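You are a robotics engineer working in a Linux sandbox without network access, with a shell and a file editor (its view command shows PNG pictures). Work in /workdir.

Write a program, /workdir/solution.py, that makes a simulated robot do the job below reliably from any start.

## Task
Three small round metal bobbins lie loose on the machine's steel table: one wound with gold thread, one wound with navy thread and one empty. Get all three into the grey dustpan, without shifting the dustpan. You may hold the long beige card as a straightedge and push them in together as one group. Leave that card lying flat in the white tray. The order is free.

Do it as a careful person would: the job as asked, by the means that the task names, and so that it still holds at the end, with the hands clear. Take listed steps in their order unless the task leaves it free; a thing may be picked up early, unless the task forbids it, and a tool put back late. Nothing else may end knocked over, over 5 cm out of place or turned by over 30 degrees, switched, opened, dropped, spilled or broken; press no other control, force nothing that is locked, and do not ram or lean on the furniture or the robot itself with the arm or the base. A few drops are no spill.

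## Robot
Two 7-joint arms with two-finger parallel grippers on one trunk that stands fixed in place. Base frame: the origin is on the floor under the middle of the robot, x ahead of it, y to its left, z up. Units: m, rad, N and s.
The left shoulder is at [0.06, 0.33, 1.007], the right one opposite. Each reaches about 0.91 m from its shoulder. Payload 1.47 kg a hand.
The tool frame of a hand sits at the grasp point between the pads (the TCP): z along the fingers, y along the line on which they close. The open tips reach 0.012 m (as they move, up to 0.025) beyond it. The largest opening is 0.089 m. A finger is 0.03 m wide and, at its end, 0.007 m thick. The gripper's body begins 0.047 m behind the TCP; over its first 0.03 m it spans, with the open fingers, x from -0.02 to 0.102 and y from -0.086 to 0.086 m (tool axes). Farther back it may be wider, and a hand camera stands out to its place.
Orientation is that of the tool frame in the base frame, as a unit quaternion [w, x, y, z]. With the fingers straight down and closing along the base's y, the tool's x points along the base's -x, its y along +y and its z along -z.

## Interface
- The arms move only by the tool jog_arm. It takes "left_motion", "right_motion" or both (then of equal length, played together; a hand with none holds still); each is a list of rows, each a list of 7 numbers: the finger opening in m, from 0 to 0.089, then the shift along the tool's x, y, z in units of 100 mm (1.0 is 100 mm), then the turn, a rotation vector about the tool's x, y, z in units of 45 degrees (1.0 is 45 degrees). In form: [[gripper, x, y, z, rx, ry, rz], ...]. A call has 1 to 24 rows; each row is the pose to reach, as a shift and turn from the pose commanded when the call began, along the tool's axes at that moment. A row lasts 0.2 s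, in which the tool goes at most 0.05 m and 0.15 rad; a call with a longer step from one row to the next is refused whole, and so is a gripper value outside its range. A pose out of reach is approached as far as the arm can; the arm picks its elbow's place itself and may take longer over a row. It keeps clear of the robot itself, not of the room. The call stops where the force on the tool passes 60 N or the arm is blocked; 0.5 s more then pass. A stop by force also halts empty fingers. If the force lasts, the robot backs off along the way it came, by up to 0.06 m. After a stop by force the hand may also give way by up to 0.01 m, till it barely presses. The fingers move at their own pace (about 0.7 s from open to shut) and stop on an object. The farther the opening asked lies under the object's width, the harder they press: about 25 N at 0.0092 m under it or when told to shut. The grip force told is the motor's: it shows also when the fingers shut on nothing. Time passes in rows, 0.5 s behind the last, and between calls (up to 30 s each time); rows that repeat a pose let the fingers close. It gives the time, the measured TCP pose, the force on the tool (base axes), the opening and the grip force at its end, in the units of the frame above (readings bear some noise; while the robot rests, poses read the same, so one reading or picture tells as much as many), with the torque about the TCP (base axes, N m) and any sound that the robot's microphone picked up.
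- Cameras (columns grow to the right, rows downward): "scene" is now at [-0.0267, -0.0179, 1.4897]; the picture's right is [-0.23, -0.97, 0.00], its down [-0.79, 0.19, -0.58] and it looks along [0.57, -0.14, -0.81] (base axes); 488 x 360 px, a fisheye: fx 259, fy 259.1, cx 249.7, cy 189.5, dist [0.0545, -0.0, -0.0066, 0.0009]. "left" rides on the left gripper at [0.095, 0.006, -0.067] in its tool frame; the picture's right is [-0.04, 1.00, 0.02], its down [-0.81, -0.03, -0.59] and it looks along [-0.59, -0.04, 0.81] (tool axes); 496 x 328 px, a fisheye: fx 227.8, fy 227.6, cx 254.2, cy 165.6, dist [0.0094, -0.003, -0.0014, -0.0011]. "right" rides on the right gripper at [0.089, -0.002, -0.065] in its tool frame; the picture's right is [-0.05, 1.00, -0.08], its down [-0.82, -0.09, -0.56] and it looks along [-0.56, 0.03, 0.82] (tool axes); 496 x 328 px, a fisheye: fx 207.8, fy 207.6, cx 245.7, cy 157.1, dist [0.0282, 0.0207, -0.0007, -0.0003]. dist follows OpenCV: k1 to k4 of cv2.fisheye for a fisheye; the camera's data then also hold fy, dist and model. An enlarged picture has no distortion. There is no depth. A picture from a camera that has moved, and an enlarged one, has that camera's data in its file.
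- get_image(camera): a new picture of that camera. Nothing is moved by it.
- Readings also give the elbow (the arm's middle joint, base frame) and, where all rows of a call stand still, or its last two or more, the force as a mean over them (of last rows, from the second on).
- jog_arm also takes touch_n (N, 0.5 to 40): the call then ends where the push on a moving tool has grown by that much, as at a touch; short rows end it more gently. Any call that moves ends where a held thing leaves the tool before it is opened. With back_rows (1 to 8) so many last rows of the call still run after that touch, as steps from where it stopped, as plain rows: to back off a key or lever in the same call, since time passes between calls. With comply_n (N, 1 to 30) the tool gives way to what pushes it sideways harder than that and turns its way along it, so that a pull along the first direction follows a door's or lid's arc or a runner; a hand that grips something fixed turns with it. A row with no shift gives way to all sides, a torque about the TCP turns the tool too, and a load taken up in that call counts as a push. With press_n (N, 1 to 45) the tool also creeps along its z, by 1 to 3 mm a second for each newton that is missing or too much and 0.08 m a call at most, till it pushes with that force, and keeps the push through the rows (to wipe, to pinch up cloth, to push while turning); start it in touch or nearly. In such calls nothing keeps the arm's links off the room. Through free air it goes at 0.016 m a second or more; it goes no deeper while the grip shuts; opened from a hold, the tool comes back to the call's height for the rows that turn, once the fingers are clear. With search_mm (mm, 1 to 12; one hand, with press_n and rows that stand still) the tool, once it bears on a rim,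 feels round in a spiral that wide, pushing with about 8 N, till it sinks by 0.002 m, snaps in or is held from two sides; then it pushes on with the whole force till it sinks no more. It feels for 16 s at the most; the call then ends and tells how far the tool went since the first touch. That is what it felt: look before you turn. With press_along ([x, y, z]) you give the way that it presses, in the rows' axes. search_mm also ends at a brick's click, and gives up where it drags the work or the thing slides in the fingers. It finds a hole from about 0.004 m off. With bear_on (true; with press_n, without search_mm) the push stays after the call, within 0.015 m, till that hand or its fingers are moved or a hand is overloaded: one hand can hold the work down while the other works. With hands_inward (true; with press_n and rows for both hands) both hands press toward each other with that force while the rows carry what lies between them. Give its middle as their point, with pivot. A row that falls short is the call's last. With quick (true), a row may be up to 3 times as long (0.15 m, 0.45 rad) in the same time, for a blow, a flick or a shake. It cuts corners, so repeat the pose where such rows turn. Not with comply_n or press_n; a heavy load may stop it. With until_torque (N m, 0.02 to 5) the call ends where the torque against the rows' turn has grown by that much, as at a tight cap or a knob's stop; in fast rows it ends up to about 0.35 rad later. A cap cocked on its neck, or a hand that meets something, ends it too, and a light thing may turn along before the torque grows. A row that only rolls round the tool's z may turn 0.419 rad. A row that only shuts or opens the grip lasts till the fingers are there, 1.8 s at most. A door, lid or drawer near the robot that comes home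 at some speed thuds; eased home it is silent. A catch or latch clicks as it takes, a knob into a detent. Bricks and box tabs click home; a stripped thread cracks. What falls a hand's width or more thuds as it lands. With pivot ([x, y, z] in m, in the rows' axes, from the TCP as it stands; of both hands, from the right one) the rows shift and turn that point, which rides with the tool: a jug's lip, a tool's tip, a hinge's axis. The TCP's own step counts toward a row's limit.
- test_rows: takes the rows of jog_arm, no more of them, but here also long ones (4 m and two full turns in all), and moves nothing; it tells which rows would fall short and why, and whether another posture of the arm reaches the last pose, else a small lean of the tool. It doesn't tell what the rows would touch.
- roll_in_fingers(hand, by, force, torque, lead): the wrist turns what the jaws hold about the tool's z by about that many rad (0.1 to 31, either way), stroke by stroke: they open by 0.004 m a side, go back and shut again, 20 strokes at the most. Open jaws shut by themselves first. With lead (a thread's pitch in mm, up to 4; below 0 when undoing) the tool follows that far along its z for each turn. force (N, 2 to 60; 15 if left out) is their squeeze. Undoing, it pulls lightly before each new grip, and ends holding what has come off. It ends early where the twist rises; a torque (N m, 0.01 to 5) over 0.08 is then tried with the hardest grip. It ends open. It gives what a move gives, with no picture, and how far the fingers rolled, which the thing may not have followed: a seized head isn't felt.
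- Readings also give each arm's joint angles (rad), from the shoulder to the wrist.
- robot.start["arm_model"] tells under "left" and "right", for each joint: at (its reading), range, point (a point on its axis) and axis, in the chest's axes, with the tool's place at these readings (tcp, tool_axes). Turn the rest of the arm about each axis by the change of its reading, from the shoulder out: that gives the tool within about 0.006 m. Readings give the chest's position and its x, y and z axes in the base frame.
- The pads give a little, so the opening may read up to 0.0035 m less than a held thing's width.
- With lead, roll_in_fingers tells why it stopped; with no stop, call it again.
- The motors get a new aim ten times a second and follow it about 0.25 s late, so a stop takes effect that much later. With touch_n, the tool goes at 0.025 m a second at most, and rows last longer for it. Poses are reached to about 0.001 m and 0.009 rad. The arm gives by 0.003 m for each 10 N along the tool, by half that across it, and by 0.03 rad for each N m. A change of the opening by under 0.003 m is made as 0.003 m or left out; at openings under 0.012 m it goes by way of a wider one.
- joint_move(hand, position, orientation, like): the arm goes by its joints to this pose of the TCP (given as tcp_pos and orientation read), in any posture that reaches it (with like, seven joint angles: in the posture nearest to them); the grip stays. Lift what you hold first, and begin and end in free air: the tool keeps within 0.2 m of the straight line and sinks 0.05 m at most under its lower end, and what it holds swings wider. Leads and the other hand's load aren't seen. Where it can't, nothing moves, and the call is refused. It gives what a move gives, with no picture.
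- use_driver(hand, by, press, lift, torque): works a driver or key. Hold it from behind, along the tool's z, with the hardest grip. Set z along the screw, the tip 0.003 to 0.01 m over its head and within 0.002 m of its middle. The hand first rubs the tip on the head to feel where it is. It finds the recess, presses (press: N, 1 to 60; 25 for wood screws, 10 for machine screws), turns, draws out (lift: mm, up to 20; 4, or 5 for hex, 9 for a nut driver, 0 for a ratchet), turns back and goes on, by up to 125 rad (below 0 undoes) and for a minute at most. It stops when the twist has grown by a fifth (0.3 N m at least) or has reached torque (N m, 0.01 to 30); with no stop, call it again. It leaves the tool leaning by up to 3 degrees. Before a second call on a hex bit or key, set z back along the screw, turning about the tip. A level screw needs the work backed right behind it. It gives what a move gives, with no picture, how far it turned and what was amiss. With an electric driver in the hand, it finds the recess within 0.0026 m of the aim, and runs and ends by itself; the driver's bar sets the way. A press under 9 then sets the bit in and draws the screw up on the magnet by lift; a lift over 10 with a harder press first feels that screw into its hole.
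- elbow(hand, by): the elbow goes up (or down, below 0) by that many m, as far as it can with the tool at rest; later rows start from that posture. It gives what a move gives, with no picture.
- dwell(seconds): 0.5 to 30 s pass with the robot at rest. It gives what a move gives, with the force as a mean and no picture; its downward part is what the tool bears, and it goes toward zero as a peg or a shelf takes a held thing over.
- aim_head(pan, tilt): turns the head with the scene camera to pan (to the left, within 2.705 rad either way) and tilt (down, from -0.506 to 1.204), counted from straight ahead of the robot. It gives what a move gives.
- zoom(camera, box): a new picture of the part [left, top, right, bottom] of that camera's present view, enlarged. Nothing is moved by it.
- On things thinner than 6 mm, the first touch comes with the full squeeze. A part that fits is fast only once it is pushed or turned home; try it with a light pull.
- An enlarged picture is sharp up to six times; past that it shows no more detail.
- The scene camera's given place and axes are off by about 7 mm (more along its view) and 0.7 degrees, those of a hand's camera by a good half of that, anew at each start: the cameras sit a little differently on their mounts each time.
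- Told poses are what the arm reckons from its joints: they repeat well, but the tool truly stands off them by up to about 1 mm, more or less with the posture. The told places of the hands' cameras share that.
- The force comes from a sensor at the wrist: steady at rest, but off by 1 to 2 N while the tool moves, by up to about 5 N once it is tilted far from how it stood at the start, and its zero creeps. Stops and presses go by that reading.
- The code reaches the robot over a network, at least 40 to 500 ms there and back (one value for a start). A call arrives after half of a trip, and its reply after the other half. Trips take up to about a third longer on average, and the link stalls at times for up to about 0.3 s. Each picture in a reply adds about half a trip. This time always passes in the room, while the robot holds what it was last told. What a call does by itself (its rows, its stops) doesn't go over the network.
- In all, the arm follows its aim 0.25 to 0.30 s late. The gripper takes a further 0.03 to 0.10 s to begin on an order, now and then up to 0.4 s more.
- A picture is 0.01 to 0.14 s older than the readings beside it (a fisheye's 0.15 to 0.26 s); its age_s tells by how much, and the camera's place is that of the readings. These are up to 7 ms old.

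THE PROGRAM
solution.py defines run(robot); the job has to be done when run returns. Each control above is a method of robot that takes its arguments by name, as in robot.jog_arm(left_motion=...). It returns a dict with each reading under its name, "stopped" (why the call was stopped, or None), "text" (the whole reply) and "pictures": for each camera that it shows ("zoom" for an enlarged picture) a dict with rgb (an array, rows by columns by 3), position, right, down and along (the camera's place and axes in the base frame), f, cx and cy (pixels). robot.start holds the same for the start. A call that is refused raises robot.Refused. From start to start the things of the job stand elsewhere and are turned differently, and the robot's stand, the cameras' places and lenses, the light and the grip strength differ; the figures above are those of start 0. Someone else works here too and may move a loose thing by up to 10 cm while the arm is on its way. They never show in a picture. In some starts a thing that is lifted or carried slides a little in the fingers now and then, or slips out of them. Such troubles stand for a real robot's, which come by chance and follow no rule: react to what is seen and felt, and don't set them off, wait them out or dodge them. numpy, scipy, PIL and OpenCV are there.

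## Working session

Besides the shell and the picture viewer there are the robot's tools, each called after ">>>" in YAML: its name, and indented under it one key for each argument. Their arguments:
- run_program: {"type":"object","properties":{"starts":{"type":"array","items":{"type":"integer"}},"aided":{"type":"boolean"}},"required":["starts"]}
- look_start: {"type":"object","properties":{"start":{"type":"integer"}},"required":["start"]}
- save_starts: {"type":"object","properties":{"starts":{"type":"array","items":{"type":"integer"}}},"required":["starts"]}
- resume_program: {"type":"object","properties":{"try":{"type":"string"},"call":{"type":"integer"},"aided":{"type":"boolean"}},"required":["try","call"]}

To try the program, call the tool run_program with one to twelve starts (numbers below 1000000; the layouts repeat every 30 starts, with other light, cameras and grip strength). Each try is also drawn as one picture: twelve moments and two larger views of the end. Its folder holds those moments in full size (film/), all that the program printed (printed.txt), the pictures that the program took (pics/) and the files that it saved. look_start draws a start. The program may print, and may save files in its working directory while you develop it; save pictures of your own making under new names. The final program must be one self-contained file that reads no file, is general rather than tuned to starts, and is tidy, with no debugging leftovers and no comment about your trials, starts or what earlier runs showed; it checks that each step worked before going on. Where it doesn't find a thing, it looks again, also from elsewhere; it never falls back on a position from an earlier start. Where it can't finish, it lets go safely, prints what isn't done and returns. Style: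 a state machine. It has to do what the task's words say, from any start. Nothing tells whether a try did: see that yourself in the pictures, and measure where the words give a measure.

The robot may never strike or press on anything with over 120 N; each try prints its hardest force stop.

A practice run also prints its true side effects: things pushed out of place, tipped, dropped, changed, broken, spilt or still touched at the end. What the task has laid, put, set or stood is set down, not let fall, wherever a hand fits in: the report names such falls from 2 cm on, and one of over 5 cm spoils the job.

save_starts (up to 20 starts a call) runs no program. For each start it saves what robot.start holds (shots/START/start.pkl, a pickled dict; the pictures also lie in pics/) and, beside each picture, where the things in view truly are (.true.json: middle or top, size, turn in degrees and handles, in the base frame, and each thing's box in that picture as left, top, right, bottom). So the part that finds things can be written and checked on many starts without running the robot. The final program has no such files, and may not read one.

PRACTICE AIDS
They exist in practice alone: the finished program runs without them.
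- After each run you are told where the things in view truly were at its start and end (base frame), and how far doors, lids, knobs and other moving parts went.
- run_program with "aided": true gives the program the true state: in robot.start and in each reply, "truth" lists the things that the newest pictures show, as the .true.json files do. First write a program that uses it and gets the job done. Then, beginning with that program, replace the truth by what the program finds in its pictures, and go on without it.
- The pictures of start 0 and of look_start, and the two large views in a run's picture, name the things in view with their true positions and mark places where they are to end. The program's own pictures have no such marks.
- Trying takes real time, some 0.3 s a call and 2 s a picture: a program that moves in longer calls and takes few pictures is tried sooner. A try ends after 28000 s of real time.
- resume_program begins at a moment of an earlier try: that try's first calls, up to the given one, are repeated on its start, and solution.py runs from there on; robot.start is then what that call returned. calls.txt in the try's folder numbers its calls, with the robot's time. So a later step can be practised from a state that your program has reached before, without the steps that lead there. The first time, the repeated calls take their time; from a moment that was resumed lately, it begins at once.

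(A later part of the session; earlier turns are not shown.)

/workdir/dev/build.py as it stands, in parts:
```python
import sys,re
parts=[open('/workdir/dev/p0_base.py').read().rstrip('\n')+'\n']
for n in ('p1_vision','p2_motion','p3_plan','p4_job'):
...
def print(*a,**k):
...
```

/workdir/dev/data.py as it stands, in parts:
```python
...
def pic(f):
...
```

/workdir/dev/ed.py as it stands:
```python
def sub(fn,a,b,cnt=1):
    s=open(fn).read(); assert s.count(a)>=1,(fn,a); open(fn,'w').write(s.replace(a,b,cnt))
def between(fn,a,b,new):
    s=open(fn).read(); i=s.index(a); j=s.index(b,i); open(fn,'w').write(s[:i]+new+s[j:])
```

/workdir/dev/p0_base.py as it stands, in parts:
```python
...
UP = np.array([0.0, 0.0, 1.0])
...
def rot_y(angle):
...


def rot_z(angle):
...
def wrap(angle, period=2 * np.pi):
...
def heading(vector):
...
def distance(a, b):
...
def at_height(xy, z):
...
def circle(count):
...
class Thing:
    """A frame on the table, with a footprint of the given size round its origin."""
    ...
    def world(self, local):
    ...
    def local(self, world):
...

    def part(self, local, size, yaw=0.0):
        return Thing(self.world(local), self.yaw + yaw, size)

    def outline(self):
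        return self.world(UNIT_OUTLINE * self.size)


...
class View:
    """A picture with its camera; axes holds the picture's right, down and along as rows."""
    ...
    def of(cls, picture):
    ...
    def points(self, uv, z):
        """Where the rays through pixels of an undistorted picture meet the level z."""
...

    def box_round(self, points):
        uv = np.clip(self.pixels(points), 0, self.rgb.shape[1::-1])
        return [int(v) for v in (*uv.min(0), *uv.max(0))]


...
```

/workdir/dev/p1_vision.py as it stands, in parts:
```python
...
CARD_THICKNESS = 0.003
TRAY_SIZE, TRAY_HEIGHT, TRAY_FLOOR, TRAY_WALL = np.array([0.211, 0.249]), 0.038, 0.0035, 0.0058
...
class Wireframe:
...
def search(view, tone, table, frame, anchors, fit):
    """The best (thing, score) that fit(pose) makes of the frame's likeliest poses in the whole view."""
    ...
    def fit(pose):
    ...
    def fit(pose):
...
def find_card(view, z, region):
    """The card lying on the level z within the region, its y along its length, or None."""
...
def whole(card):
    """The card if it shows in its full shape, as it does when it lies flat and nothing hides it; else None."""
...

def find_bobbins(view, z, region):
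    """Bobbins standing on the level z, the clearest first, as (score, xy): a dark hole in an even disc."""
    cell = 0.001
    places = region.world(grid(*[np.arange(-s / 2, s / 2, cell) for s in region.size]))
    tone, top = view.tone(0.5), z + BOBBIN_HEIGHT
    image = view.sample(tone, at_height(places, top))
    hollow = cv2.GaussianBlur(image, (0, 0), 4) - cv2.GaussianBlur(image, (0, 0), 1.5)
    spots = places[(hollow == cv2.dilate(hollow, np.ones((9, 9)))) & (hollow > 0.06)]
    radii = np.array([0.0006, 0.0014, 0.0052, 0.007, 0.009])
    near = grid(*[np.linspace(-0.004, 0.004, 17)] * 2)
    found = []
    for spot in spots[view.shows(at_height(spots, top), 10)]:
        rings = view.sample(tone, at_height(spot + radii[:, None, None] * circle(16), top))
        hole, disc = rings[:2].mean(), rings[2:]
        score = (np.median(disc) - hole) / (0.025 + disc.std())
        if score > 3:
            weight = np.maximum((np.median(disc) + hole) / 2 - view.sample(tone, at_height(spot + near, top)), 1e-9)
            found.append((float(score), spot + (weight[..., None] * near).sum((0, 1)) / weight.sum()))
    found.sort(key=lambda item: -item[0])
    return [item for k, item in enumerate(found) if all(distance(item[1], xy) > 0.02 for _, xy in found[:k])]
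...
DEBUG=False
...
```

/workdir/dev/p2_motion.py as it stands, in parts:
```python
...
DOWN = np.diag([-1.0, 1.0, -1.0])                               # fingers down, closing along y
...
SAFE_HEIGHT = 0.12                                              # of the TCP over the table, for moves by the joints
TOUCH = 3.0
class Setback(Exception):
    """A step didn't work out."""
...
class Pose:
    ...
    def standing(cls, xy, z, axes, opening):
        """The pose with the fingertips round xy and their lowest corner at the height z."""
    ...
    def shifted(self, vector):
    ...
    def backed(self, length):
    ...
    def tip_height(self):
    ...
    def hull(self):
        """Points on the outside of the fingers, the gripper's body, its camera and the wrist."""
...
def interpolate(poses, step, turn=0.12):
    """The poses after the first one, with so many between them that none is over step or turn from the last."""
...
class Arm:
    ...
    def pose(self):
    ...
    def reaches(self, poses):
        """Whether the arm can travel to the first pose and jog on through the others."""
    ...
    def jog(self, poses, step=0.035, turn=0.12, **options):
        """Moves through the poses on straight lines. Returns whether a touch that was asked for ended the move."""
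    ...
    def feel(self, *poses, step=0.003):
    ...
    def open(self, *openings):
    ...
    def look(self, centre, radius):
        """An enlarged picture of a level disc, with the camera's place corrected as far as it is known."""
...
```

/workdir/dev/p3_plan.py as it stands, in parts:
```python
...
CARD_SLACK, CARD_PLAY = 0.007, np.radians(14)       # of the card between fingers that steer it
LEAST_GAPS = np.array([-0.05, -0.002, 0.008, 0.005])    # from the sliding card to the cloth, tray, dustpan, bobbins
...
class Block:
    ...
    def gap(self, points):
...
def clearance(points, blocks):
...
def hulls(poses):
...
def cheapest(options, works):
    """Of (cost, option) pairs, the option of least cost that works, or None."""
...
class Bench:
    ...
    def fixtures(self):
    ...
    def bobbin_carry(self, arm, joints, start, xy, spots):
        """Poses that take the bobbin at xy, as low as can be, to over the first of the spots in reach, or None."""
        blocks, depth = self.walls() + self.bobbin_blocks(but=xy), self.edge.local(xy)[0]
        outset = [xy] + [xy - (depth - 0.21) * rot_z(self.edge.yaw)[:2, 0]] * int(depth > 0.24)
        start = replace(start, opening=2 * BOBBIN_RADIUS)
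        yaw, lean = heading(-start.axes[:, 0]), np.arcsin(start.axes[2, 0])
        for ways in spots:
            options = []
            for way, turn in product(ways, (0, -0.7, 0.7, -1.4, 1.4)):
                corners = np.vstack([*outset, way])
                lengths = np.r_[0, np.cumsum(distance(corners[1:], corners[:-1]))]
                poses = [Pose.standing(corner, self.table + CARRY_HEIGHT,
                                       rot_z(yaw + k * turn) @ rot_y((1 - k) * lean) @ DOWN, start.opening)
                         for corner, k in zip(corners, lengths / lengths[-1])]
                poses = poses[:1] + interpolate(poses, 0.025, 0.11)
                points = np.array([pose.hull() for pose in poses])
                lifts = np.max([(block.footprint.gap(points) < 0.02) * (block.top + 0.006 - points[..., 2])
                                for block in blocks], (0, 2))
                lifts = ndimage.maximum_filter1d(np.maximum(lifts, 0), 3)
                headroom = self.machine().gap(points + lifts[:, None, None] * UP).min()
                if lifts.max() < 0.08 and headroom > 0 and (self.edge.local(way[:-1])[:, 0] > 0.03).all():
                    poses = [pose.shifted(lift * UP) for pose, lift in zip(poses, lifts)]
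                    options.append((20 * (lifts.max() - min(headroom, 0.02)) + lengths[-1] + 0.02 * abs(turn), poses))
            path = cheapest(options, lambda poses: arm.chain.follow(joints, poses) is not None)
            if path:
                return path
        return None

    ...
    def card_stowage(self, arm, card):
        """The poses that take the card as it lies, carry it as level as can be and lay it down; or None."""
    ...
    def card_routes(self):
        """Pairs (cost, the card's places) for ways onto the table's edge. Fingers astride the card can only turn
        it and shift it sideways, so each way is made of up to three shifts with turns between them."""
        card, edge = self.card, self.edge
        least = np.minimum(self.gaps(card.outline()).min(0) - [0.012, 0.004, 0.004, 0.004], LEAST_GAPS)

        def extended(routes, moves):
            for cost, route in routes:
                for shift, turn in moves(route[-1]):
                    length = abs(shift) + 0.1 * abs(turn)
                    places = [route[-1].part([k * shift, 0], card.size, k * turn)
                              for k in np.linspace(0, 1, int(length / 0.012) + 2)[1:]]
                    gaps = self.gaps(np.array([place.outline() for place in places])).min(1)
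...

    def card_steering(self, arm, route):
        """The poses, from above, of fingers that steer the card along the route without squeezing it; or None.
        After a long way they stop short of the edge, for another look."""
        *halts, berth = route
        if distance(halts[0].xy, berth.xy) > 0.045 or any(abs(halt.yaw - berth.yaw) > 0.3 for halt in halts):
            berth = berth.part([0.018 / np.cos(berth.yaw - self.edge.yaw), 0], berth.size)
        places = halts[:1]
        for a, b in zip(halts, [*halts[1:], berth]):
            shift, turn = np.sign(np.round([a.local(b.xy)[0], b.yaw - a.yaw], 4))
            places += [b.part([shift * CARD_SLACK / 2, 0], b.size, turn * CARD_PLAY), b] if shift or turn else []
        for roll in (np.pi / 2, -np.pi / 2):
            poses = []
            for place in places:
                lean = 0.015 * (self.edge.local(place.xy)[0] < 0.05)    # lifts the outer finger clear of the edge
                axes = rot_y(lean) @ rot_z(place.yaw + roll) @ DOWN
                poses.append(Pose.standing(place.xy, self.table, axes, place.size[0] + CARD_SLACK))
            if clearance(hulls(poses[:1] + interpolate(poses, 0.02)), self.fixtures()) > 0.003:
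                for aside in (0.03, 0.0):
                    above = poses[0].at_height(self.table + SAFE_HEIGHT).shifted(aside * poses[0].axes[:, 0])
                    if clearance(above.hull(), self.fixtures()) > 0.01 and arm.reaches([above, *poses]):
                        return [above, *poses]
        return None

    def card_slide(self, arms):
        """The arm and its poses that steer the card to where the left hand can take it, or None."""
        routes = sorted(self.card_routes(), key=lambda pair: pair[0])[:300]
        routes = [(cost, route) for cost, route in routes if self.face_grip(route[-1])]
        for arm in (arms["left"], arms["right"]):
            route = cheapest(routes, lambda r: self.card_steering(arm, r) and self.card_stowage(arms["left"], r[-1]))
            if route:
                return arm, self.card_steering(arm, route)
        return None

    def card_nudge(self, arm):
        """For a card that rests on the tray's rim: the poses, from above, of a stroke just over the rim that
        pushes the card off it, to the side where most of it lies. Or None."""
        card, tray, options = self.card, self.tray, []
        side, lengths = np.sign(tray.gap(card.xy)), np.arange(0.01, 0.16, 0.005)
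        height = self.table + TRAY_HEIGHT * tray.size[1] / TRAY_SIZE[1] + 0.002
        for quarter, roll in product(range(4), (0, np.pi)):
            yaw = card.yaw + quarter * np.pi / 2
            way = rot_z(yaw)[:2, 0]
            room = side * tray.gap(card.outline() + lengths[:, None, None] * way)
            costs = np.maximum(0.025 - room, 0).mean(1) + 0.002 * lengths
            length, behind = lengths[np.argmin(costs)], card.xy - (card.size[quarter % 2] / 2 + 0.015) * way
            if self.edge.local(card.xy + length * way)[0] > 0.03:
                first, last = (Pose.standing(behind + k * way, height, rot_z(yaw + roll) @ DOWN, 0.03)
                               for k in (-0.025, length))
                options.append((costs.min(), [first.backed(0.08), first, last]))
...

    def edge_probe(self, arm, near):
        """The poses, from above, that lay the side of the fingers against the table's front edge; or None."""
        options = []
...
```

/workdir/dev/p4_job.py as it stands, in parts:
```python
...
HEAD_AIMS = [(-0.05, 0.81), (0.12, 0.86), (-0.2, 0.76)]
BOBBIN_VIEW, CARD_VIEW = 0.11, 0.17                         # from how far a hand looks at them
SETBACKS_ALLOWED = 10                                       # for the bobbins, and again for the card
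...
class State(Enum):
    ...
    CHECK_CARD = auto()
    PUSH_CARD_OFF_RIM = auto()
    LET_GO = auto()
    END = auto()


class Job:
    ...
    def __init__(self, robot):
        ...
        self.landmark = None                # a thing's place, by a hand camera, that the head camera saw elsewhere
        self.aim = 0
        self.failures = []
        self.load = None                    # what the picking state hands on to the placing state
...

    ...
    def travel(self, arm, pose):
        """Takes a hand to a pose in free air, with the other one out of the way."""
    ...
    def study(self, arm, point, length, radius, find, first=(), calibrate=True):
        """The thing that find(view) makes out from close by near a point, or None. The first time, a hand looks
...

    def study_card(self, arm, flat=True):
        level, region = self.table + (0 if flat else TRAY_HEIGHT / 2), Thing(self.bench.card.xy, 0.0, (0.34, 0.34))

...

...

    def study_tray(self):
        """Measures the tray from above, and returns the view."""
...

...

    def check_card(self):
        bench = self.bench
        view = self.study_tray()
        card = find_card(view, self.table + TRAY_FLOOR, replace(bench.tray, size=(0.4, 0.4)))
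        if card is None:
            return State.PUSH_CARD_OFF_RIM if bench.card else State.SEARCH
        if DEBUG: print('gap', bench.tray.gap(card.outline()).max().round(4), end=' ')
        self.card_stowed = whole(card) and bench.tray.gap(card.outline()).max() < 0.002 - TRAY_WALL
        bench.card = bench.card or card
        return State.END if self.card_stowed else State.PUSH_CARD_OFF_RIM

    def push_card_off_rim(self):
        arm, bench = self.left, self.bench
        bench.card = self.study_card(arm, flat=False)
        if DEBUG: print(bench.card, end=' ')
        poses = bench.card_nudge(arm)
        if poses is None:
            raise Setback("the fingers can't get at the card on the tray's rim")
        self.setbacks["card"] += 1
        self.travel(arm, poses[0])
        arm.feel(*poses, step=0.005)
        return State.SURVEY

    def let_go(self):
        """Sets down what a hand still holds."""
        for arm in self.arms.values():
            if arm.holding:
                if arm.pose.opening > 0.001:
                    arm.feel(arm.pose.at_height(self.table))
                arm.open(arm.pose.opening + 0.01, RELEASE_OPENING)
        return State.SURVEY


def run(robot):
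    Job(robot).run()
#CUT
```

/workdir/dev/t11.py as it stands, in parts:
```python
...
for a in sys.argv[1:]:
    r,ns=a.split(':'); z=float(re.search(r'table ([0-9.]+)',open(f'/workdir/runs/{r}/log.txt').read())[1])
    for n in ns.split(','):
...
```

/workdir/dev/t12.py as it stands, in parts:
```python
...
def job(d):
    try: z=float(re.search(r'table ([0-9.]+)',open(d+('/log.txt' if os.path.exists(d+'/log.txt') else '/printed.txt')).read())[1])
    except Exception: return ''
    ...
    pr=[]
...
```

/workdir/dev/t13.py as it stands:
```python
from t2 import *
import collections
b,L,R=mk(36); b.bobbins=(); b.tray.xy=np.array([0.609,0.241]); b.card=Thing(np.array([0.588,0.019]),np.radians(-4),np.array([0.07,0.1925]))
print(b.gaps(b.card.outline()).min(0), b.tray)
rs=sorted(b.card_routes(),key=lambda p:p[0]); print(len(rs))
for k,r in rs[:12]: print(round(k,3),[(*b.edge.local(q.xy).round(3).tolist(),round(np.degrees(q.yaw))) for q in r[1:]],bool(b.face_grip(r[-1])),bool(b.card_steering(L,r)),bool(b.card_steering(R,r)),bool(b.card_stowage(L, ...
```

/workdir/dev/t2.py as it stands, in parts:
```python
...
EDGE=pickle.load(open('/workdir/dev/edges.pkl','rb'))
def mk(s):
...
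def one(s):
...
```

View /workdir/dev/a.png

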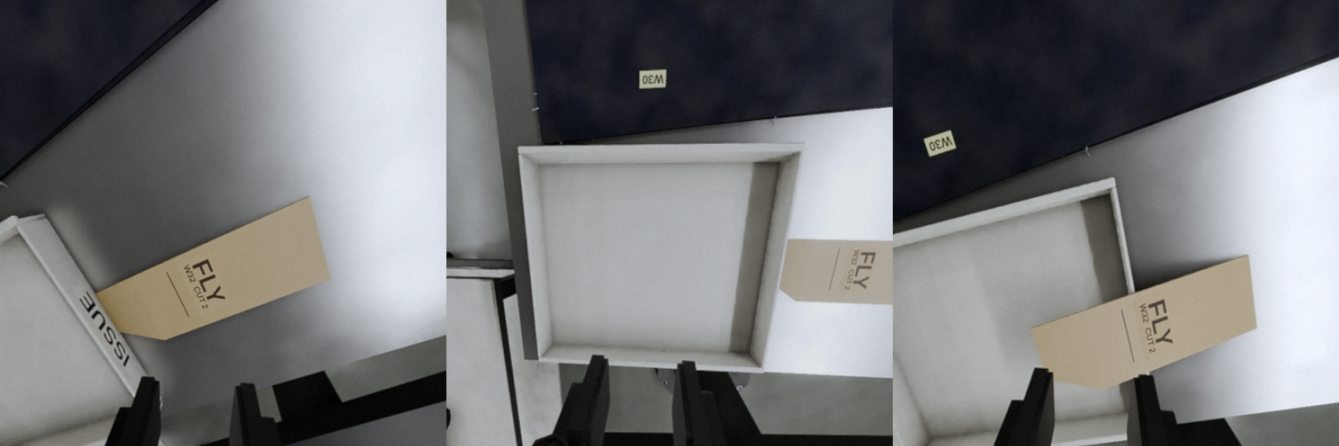

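```bash
cd /workdir/dev; export OMP_NUM_THREADS=1; cat > /tmp/e1.py <<'EOF'
import sys; sys.path.insert(0,'/workdir/dev')
from ed import *
f='p0_base.py'
sub(f,"    def box_round(self, points):",'''    def sloped(self, origin, gradient):
        """The view with heights counted from a slope through the origin, so that this slope counts as level."""
        return replace(self, position=self.position - (self.position[:2] - origin) @ gradient * UP,
                       axes=self.axes @ (np.eye(3) + np.outer(UP, at_height(gradient, 0.0))))

    def box_round(self, points):''')
sub(f,"    def part(self, local, size, yaw=0.0):\n        return Thing(self.world(local), self.yaw + yaw, size)\n",
"""    def part(self, local, size, yaw=0.0):
        return Thing(self.world(local), self.yaw + yaw, size)

    def ahead(self):
        return rot_z(self.yaw)[:2, 0]
""")
f='p1_vision.py'
sub(f,"def find_bobbins(",'''def find_leaning_card(view, table, tray, size, region):
    """The card of the known size near the tray, and the rim that it leans on as a frame whose x points downhill
    (None if it lies flat); or None. The slope on which the card shows in its true size is the right one."""
    flat, rough = find_card(view, table + TRAY_FLOOR / 2, region), find_card(view, table + TRAY_HEIGHT, region)
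    fits = [(flat, None, np.zeros(2))] if flat else []
    rims = [tray.part(way * (tray.size - TRAY_WALL) / 2, (0, 0), heading(way)) for way in circle(4)]
    for turn in (0, np.pi) if rough else ():
        card, rim = rough, max(rims, key=lambda r: r.local(rough.outline())[:, 0].max()).part([0, 0], (0, 0), turn)
        for _ in range(3):
            gradient = -rim.ahead() * TRAY_HEIGHT / max(rim.local(card.outline())[:, 0].max(), 0.045)
            card = find_card(view.sloped(rim.xy, gradient), table + TRAY_HEIGHT, region)
            if card is None:
                break
        if card and rim.local(card.xy)[0] > -0.015:
            fits.append((card, rim, gradient))

    def misfit(fit):
        return np.abs(fit[0].size * np.hypot(1, fit[2] @ rot_z(fit[0].yaw)[:2, :2]) / size - 1).sum()

    if DEBUG: print('lean', [(f[0].xy.round(3), round(np.degrees(f[0].yaw)), f[1] and round(np.degrees(f[1].yaw)), round(misfit(f),3)) for f in fits], end=' ')
    return min(fits, key=misfit)[:2] if fits else None


def find_bobbins(''')
f='p3_plan.py'
sub(f,"[0.012, 0.004, 0.004, 0.004], LEAST_GAPS)","[0.012, 0.008, 0.007, 0.007], LEAST_GAPS)")
between(f,"    def card_steering(self, arm, route):","    def card_slide(",'''    def astride(self, arm, route, z, slack=CARD_SLACK):
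        """The poses, from above, of fingers that come down astride the card with that slack, their tips to the
        height z, and steer it along the route without squeezing it; or None."""
        places = route[:1] * 2
        for a, b in zip(route, route[1:]):
            shift, turn = np.sign(np.round([a.local(b.xy)[0], b.yaw - a.yaw], 4))
            places += [b.part([shift * CARD_SLACK / 2, 0], b.size, turn * CARD_PLAY), b] if shift or turn else []
        for roll in (np.pi / 2, -np.pi / 2):
            poses = []
            for place in places:
                lean = 0.015 * (self.edge.local(place.xy)[0] < 0.05)    # lifts the outer finger clear of the edge
                axes = rot_y(lean) @ rot_z(place.yaw + roll) @ DOWN
                poses.append(Pose.standing(place.xy, z, axes, place.size[0] + (CARD_SLACK if poses else slack)))
            if clearance(hulls(poses[:1] + interpolate(poses, 0.02)), self.fixtures()) > 0.003:
                for aside in (0.03, 0.0):
                    above = poses[0].at_height(self.table + SAFE_HEIGHT).shifted(aside * poses[0].axes[:, 0])
                    if clearance(above.hull(), self.fixtures()) > 0.01 and arm.reaches([above, *poses]):
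                        return [above, *poses]
        return None

    def card_steering(self, arm, route):
        """The poses that steer the card over the table. After a long way they stop short, for another look."""
        *halts, berth = route
        if distance(halts[0].xy, berth.xy) > 0.045 or any(abs(halt.yaw - berth.yaw) > 0.3 for halt in halts):
            berth = berth.part([0.018 / np.cos(berth.yaw - self.edge.yaw), 0], berth.size)
        return self.astride(arm, [*halts, berth], self.table)

''')
between(f,"    def card_nudge(self, arm):","    def edge_probe(",'''    def leans_in(self, rim):
        return self.tray.gap(rim.world([0.02, 0])) < 0

    def card_landing(self, card, rim):
        """The best shift along one of a leaning card's axes that takes it downhill off the rim,
        as (the room that it then has, direction, length)."""
        shifts = []
        for way in circle(4) @ rot_z(card.yaw)[:2, :2].T:
            if way @ rim.ahead() > 0.3:
                length = max(0.016 - rim.local(card.outline())[:, 0].min(), 0) / (way @ rim.ahead())
                landed = card.outline() + length * way
                if self.leans_in(rim):
                    room = -self.tray.gap(landed).max() - TRAY_WALL
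                else:
                    room = min(self.pan.gap(landed).min(), self.edge.local(landed.mean(0))[0] - 0.03)
                shifts.append((min(room, 0.012) - 0.01 * length, way, length))
        return max(shifts, key=lambda shift: shift[0])

    def card_lineup(self, arm, card, rim):
        """The poses that steer a card that leans into the tray so that a push will land it there; or None."""
        low, options = np.sign(card.local(card.xy + rim.ahead())[1]), []
        for grip, turn, shift in product(low * np.arange(0, 0.07, 0.015), np.radians(np.arange(-70, 71, 10)),
                                         np.arange(-7, 8) * 0.01):
            held = card.part([0, grip], card.size)
            turned = replace(held, yaw=held.yaw + turn)
            route = [held, turned, *(turned.part([shift, 0], card.size, wiggle) for wiggle in (0, 0.01, 0))]
            feet = [place.part([0, low * card.size[1] / 2 - grip], (card.size[0], 0)).outline() for place in route[:3]]
            gaps = self.tray.gap(np.array(feet)).max(1)
            lined_up = route[-1].part([0, -grip], card.size)
            if gaps.max() <= max(gaps[0], -0.01) and rim.local(lined_up.xy)[0] > min(rim.local(card.xy)[0], 0.03):
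                room = self.card_landing(lined_up, rim)[0]
                fingers = [place.part([0, 0], (card.size[0] + 0.05, 0.03)).outline() for place in route[:3]]
                if room > 0.005 and self.tray.gap(np.array(fingers)).max() < -0.01:
                    options.append((abs(grip) + 0.05 * abs(turn) + abs(shift) - 8 * room, route))
        z = self.table + TRAY_FLOOR + 0.006
        route = cheapest(options, lambda places: self.astride(arm, places, z, 0.016))
        return route and self.astride(arm, route, z, 0.016)

    def card_push(self, arm, card, rim):
        """For a leaning card: the poses, from above, that feel the rim's top beside it, and those of a stroke
        at that height which pushes the card off. Or None."""
        _, way, length = self.card_landing(card, rim)
        push = Thing(card.xy, heading(way))
        outline, uphill = push.local(card.outline()), -rim.local(card.outline())[:, 0]
        back, half = outline.max(0)
        aside = np.clip(outline[uphill > min(uphill.max() - 0.012, 0), 1].mean(), 0.015 - half, half - 0.015)
        spots = replace(self.tray, size=self.tray.size - TRAY_WALL).outline()
        spots = spots[(card.gap(spots) > 0.045) & (self.edge.local(spots)[:, 0] > 0.04)]
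        options = []
        for spot, roll in product(spots, (np.pi / 2, -np.pi / 2)):
            top, first, last = (Pose.standing(xy, self.table + TRAY_HEIGHT, rot_z(push.yaw + roll) @ DOWN, 0.004)
                                for xy in (spot, *push.world([(-back - 0.04, aside), (length - back, aside)])))
            options.append((distance(spot, card.xy), [top.backed(0.07), top, first.backed(0.07), first, last]))
        return cheapest(options, lambda poses: clearance(hulls(poses), self.fixtures()) > -1e-4 and arm.reaches(poses))

''')
sub(f,"rot_z(self.edge.yaw)[:2, 0]]","self.edge.ahead()]")
f='p4_job.py'
sub(f,"    PUSH_CARD_OFF_RIM = auto()\n","    INSPECT_RIM = auto()\n    LINE_UP_CARD = auto()\n    PUSH_CARD_OFF_RIM = auto()\n")
sub(f,"        self.aim = 0\n","        self.card_size = np.array([0.065, 0.2])     # till it is measured\n        self.aim = 0\n")
between(f,"    def study_card(self, arm, flat=True):","    def study_tray(self):",'''    def study_card(self, arm):
        region = Thing(self.bench.card.xy, 0.0, (0.34, 0.34))
        card = self.study(arm, at_height(region.xy, self.table + CARD_THICKNESS / 2), CARD_VIEW, 0.15,
                          lambda view: whole(find_card(view, self.table, region)))
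        if card is None:
            raise Setback("the card isn't where it was seen")
        self.card_size = card.size
        return card

''')
between(f,"    def check_card(self):","    def let_go(self):",'''    def check_card(self):
        bench = self.bench
        view = self.study_tray()
        card = find_card(view, self.table + TRAY_FLOOR, replace(bench.tray, size=(0.4, 0.4)))
        if DEBUG and card: print('gap', bench.tray.gap(card.outline()).max().round(4), end=' ')
        self.card_stowed = whole(card) and bench.tray.gap(card.outline()).max() < -TRAY_WALL
        bench.card = bench.card or card
        return State.END if self.card_stowed else State.INSPECT_RIM if bench.card else State.SEARCH

    def inspect_rim(self):
        """Finds out how a card lies that is neither clearly in the tray nor clearly beside it."""
        bench, region = self.bench, Thing(self.bench.card.xy, 0.0, (0.42, 0.42))
        self.setbacks["card"] += 0.5
        found = self.study(self.left, at_height(region.xy, self.table + TRAY_HEIGHT), RIM_VIEW, 0.18,
                           lambda view: find_leaning_card(view, self.table, bench.tray, self.card_size, region),
                           calibrate=False)
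        if found is None:
            raise Setback("the card isn't where it was seen")
        bench.card, rim = replace(found[0], size=self.card_size), found[1]
        if rim is None:
            self.card_stowed = bench.tray.gap(bench.card.outline()).max() < 0.012
            return State.END if self.card_stowed else State.MEASURE_CARD
        if bench.leans_in(rim) and bench.card_landing(bench.card, rim)[0] < 0.002:
            self.load = bench.card_lineup(self.left, bench.card, rim)
            if self.load:
                return State.LINE_UP_CARD
        self.load = bench.card_push(self.left, bench.card, rim)
        if self.load is None:
            raise Setback("the fingers can't get at the card on the tray's rim")
        return State.PUSH_CARD_OFF_RIM

    def line_up_card(self):
        arm, (above, first, *poses) = self.left, self.load
        self.travel(arm, above)
        arm.jog([above] * 3 + [first.at_height(above.position[2])])
        if arm.feel(first, step=0.005) or arm.jog(poses, step=0.005, turn=0.07, touch_n=TOUCH):
            raise Setback("the fingers met something as they lined the card up")
        return State.SURVEY

    def push_card_off_rim(self):
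        arm, (above, top, behind, first, last) = self.left, self.load
        self.travel(arm, above)
        arm.jog([above] * 4 + [top.backed(0.02)], step=0.015)
        if not arm.feel(top.backed(-0.008)) or abs(arm.pose.position[2] - top.position[2]) > 0.006:
            raise Setback("the tray's rim isn't where it was seen")
        height = arm.pose.position[2] + 0.0012
        if DEBUG: print('rim', round((arm.pose.tip_height()-self.table)*1000,1), end=' ')
        arm.jog([above, behind], step=0.02)
        if arm.feel(first.at_height(height), last.at_height(height), step=0.005):
            raise Setback("the fingers met something as they pushed the card")
        return State.SURVEY

''')
sub(f,"BOBBIN_VIEW, CARD_VIEW = 0.11, 0.17                         # from how far a hand looks at them","BOBBIN_VIEW, CARD_VIEW, RIM_VIEW = 0.11, 0.17, 0.2          # from how far a hand looks at them")
EOF
python3 /tmp/e1.py; python3 t13.py | head -4; cat > t14.py <<'EOF'
from t2 import *
import p1_vision,re
p1_vision.DEBUG=True
for r,ns,tray,size,tr in (('019_start98',(150,152,170,187),38,(0.072,0.2035),'.633 .173 52'),('019_start66',(191,193,210,225),36,(0.07,0.1925),''),('018_start65',(183,185,200),35,(0.0625,0.203),''),('019_start69',(180,),39,(0.064,0.2025),'')):
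    z=float(re.search(r'table ([0-9.]+)',open(f'/workdir/runs/{r}/log.txt').read())[1]); b,L,R=mk(tray); b.table=z; b.bobbins=()
    for n in ns:
        v=View.of(pic(f'/workdir/runs/{r}/pics/{n:03d}_zoom.png')); t0=time.time()
        f=find_leaning_card(v,z,b.tray,np.array(size),Thing(v.points(np.array(v.rgb.shape[1::-1])/2,z)[:2],0,(0.42,0.42)))
        print('\n  ',r,n,round(time.time()-t0,1),end=' ')
        if f and f[1]:
            c=replace(f[0],size=np.array(size)); print(b.leans_in(f[1]),b.card_landing(c,f[1]),bool(b.card_push(L,c,f[1])),end=' '); t0=time.time()
            if b.leans_in(f[1]):
                p=b.card_lineup(L,c,f[1]); print(round(time.time()-t0,1),p and [(q.position[:2].round(3),round(np.degrees(wrap(heading(q.axes[:,1]),np.pi)))) for q in (p[1],p[-1])],end='')
        print()
EOF
python3 t14.py
```

```text
[ 0.069 -0.     0.212  0.35 ] Thing(xy=array([0.609, 0.241]), yaw=np.float64(-0.06981317007977328), size=array([0.215, 0.254]))
934
1.666 [(0.114, 0.049, -4), (0.114, 0.049, 11), (0.045, 0.029, 11), (0.045, 0.029, 25), (0.018, 0.013, 25)] True True True True
1.732 [(0.114, 0.049, -4), (0.114, 0.049, 56), (0.035, -0.093, 56), (0.035, -0.093, 145), (0.018, -0.083, 145)] True True True True
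lean [(array([0.629, 0.133]), 40, None, np.float64(0.213)), (array([0.628, 0.128]), 37, 266, np.float64(0.249)), (array([0.621, 0.147]), 43, 446, np.float64(0.02))] 
   019_start98 150 1.9 True (np.float64(-0.0613263886712389), array([-0.676,  0.737]), np.float64(0.1332214644432002)) False 0.2 None
lean [(array([0.61 , 0.144]), 39, None, np.float64(0.175)), (array([0.637, 0.137]), 30, 266, np.float64(0.462)), (array([0.613, 0.151]), 42, 446, np.float64(0.01))] 
   019_start98 152 1.8 True (np.float64(-0.06399199171007525), array([-0.672,  0.74 ]), np.float64(0.12686385269622633)) False 0.2 None
lean [(array([0.629, 0.172]), 53, None, np.float64(0.12)), (array([0.631, 0.176]), 54, 446, np.float64(0.01))] 
   019_start98 170 1.6 True (np.float64(-0.042987019421971424), array([-0.812,  0.584]), np.float64(0.09418071804376026)) False 0.3 [(array([0.595, 0.203]), 54), (array([0.612, 0.227]), 54)]
lean [(array([0.629, 0.172]), 53, None, np.float64(0.124)), (array([0.631, 0.176]), 54, 446, np.float64(0.008))] 
   019_start98 187 1.7 True (np.float64(-0.0435429799991567), array([-0.813,  0.582]), np.float64(0.09464280113511822)) False 0.2 [(array([0.595, 0.202]), 54), (array([0.612, 0.227]), 54)]
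lean [(array([0.582, 0.097]), 1, None, np.float64(0.295)), (array([0.591, 0.102]), 0, -94, np.float64(0.043))] 
   019_start66 191 1.4 False (np.float64(0.010979949306279567), array([-0.001, -1.   ]), np.float64(0.10200506937204333)) True 
lean [(array([0.583, 0.117]), 5, None, np.float64(0.092)), (array([0.591, 0.103]), 0, -94, np.float64(0.004)), (array([0.591, 0.127]), 9, 86, np.float64(0.091))] 
   019_start66 193 1.6 False (np.float64(0.01097226642229608), array([ 0.007, -1.   ]), np.float64(0.10277335777039207)) True 
lean [(array([0.582, 0.112]), 4, None, np.float64(0.062)), (array([0.59 , 0.101]), -1, -94, np.float64(0.008)), (array([0.593, 0.123]), 9, 86, np.float64(0.158))] 
   019_start66 210 1.7 False (np.float64(0.010995126058761665), array([-0.016, -1.   ]), np.float64(0.1004873941238336)) True 
lean [(array([0.59 , 0.017]), -4, None, np.float64(0.016)), (array([0.595, 0.008]), -6, -94, np.float64(0.161))] 
   019_start66 225 1.2 
lean [(array([0.554, 0.362]), 14, None, np.float64(0.138)), (array([0.553, 0.373]), 16, 97, np.float64(0.016))] 
   018_start65 183 1.8 True (np.float64(0.009460051910036653), array([-0.28,  0.96]), np.float64(0.04432140258641429)) True 0.3 [(array([0.553, 0.373]), 16), (array([0.553, 0.373]), 6)]
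lean [(array([0.547, 0.361]), 12, None, np.float64(0.158)), (array([0.553, 0.373]), 16, 97, np.float64(0.006))] 
   018_start65 185 1.8 True (np.float64(0.009385057828800059), array([-0.282,  0.959]), np.float64(0.044448557110553275)) True 0.3 [(array([0.553, 0.373]), 16), (array([0.553, 0.373]), 6)]
lean [(array([0.549, 0.398]), 13, None, np.float64(0.018)), (array([0.549, 0.406]), 14, 97, np.float64(0.099))] 
   018_start65 200 1.2 
lean [(array([0.526, 0.322]), 21, None, np.float64(0.02)), (array([0.525, 0.328]), 22, 86, np.float64(0.118))] 
   019_start69 180 1.2 
```

```bash
cd /workdir/dev; export OMP_NUM_THREADS=1; cat > /tmp/e1.py <<'EOF'
import sys; sys.path.insert(0,'/workdir/dev')
from ed import *
f='p3_plan.py'
between(f,"    def card_lineup(self, arm, card, rim):","    def edge_probe(",'''    def card_lineup(self, arm, card, rim):
        """The poses that steer a card that leans into the tray right in, or to where a push lands it; or None."""
        low, z, options = np.sign(card.local(card.xy + rim.ahead())[1]), self.table + TRAY_FLOOR + 0.006, []
        width, length = card.size
        for grip, turn, shift, square in product(low * np.arange(0, length / 2 - 0.024, 0.012),
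                                                 np.radians(np.arange(-60, 61, 12)), np.arange(-7, 8) * 0.012, (0, 1)):
            route = [card.part([0, grip], card.size, k * turn) for k in (0, 0.5, 1)]
            rest = square * wrap(self.tray.yaw - card.yaw, np.pi) - square * turn
            route += [route[2].part([shift, 0], card.size, k * rest) for k in (0, 0.5, 1)]
            end = route[-1].part([0, -grip], card.size)
            room = min(-self.tray.gap(end.outline()).max() - TRAY_WALL, 0.016) if square else self.card_landing(end, rim)[0]
            if room > 0.005:
                feet, middles, fingers = (
                    self.tray.gap(np.array([place.part([0, y], size).outline() for place in route])).max(1)
                    for y, size in ((low * length / 2 - grip, (width, 0)), (-grip, (0, 0)), (0, (width + 0.045, 0.03))))
                if feet.max() <= max(feet[0], -0.01) and middles.max() < -0.002 and fingers.max() < -0.008:
                    route = [route[k] for k in (0, 2, 3, 5)]
                    route += [route[-1].part([0, 0], card.size, wiggle) for wiggle in (0.01, 0) if not rest]
                    options.append((0.05 * (abs(turn) + abs(rest)) + abs(shift) - 10 * room, (route, square, end)))
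        best = cheapest(options, lambda o: self.astride(arm, o[0], z, 0.016) and (o[1] or self.card_push(arm, o[2], rim)))
        return best and self.astride(arm, best[0], z, 0.016)

    def card_push(self, arm, card, rim):
        """For a leaning card: the poses, from above, that feel the rim's top beside it, and those of a stroke
        at that height which pushes the card off. Or None."""
        _, way, length = self.card_landing(card, rim)
        push = Thing(card.xy, heading(way))
        outline, uphill = push.local(card.outline()), -rim.local(card.outline())[:, 0]
        back, half = outline.max(0)
        aside = np.clip(outline[uphill > min(uphill.max() - 0.012, 0), 1].mean(), 0.015 - half, half - 0.015)
        spots = replace(self.tray, size=self.tray.size - TRAY_WALL).outline()
        spots = spots[(card.gap(spots) > 0.045) & (np.abs(self.edge.local(spots)[:, 0] - 0.12) < 0.08)]
        spot = spots[np.argmin(distance(spots, card.xy))]
        for lean, roll in product((0, 0.15, 0.3), (np.pi / 2, -np.pi / 2)):
            stroke = push.world([(-back - 0.033 - 0.04 * lean, aside), (length - back - 0.035, aside), (length - back, aside)])
            top, *stroke = (Pose.standing(xy, self.table + TRAY_HEIGHT + 0.001, rot_y(tilt) @ rot_z(push.yaw + roll) @ DOWN, 0.004)
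                            for xy, tilt in zip((spot, *stroke), (0, -lean, 0, 0)))
            poses = [top.backed(0.07), top, stroke[0].shifted(0.07 * UP), *stroke]
            if clearance(hulls(poses), self.fixtures()) > 0 and arm.reaches(poses):
                return poses
        return None

''')
f='p4_job.py'
between(f,"        if bench.leans_in(rim) and bench.card_landing(","    def line_up_card",'''        push = bench.card_push(self.left, bench.card, rim)
        if bench.leans_in(rim) and not (push and bench.card_landing(bench.card, rim)[0] > 0.002):
            self.load = bench.card_lineup(self.left, bench.card, rim)
            if self.load:
                return State.LINE_UP_CARD
        if push is None:
            raise Setback("the fingers can't get at the card on the tray's rim")
        self.load = push
        return State.PUSH_CARD_OFF_RIM

''')
sub(f,"(above, top, behind, first, last)","(above, top, behind, *stroke)")
sub(f,"arm.feel(first.at_height(height), last.at_height(height), step=0.005)","arm.feel(*(pose.shifted(lift * UP) for pose in stroke), step=0.005)")
sub(f,"        height = arm.pose.position[2] + 0.0012\n","        lift = arm.pose.position[2] - top.position[2] + 0.0012\n")
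EOF
python3 /tmp/e1.py; python3 t14.py | grep -v ^lean; cat > t15.py <<'EOF'
from t2 import *
def one(s):
    b,L,R=mk(s); A={'left':L,'right':R}; b.bobbins=(); card(b,A); c0=b.card
    ap,carry,lay=b.card_stowage(L,c0); g=ap[-1]; loc=(at_height(c0.xy,b.table)-g.position)@g.axes
    o=f'{s} '; rng=np.random.default_rng(s)
    for p in interpolate(carry,0.02,0.1)[5::2]:
        xy=(p.position+p.axes@loc)[:2]+rng.normal(0,0.008,2); c=Thing(xy,heading(p.axes[:,2])+rng.normal(0,0.08),c0.size); gap=b.tray.gap(c.outline())
        if gap.max()<-TRAY_WALL: o+='. '; continue
        b.card=c
        if gap.min()>0: o+='T ' if b.card_slide(A) else 'T-FAIL '; continue
        rims=[b.tray.part(w*(b.tray.size-TRAY_WALL)/2,(0,0),heading(w)) for w in circle(4)]
        rim=max(rims,key=lambda r:r.local(c.outline())[:,0].max())
        if rim.local(c.xy)[0]<0: rim.yaw+=np.pi
        push=b.card_push(L,c,rim); room,way,ln=b.card_landing(c,rim)
        if not b.leans_in(rim):
            b.card=Thing(c.xy+way*(ln-0.013),c.yaw,c.size)
            o+=('O' if push else 'O-NOPUSH')+('' if room>0 else f'({room*1000:.0f})')+(' ' if b.card_slide(A) else '-NOSLIDE ')
        elif push and room>0.002: o+='P '
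        elif b.card_lineup(L,c,rim): o+='L '
        else: o+=f"{'p' if push else 'FAIL'}({room*1000:.0f},{rim.local(c.xy)[0]*1000:.0f},{np.degrees(wrap(c.yaw-b.tray.yaw,np.pi)):.0f}) "
    return o
from multiprocessing import Pool
for o in Pool(2).imap(one,[int(a) for a in sys.argv[1:]] or list(EDGE)): print(o,flush=True)
EOF
time python3 t15.py
```

```text
   019_start98 150 1.8 True (np.float64(-0.0613263886712389), array([-0.676,  0.737]), np.float64(0.1332214644432002)) True 0.3 None
   019_start98 152 1.7 True (np.float64(-0.06399199171007525), array([-0.672,  0.74 ]), np.float64(0.12686385269622633)) True 0.4 [(array([0.573, 0.196]), 42), (array([0.558, 0.266]), 86)]
   019_start98 170 1.5 True (np.float64(-0.042987019421971424), array([-0.812,  0.584]), np.float64(0.09418071804376026)) True 0.4 [(array([0.592, 0.204]), 54), (array([0.568, 0.259]), 86)]
   019_start98 187 1.7 True (np.float64(-0.0435429799991567), array([-0.813,  0.582]), np.float64(0.09464280113511822)) True 0.4 [(array([0.592, 0.204]), 54), (array([0.567, 0.259]), 86)]
   019_start66 191 1.4 False (np.float64(0.010979949306279567), array([-0.001, -1.   ]), np.float64(0.10200506937204333)) True 
   019_start66 193 1.6 False (np.float64(0.01097226642229608), array([ 0.007, -1.   ]), np.float64(0.10277335777039207)) True 
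   019_start66 210 1.7 False (np.float64(0.010995126058761665), array([-0.016, -1.   ]), np.float64(0.1004873941238336)) True 
   019_start66 225 1.1 
   018_start65 183 1.7 True (np.float64(0.009460051910036653), array([-0.28,  0.96]), np.float64(0.04432140258641429)) True 0.4 [(array([0.553, 0.373]), 16), (array([0.553, 0.373]), 4)]
   018_start65 185 1.7 True (np.float64(0.009385057828800059), array([-0.282,  0.959]), np.float64(0.044448557110553275)) True 0.4 [(array([0.553, 0.373]), 16), (array([0.553, 0.373]), 4)]
   018_start65 200 1.1 
   019_start69 180 1.1 
30 T T O O L P P . . . . 
31 T T O O O L P L L . . . 
32 T O O O P P P . . . P 
33 O O-NOSLIDE O O-NOPUSH-NOSLIDE L P P . . . . 
34 T O O O O L P . . . . . 
35 T T O O O L P P P . . p(1,47,9) 
36 T T O O-NOPUSH O P P . . . . 
37 T T O O O L P P . . . . 
38 T T T O O O O L L . . . L . 
39 T T O O O L P P . . . . 
40 T O O O L L . . . . 
41 T T O O P P P . . 
42 T T O O P P P . . . . 
43 T T O O L L P P . . . 
44 T T T O O L P P . . . . 
46 T T O O P P . . P P 
47 T T O-NOPUSH O P P P . . . . 
48 T O O-NOPUSH P P P . . . . 
49 T T O O O p(-7,7,23) L L L . 
50 T T O O p(-42,11,-29) . . . . . 
51 T O O O P L L L L . 
53 T T O O O L L P . P . . 
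54 T T O O O O L P . . . . . . 
57 T T T O O L P P . L L P . 
real	2m45.513s
user	5m25.228s
sys	0m0.137s
```

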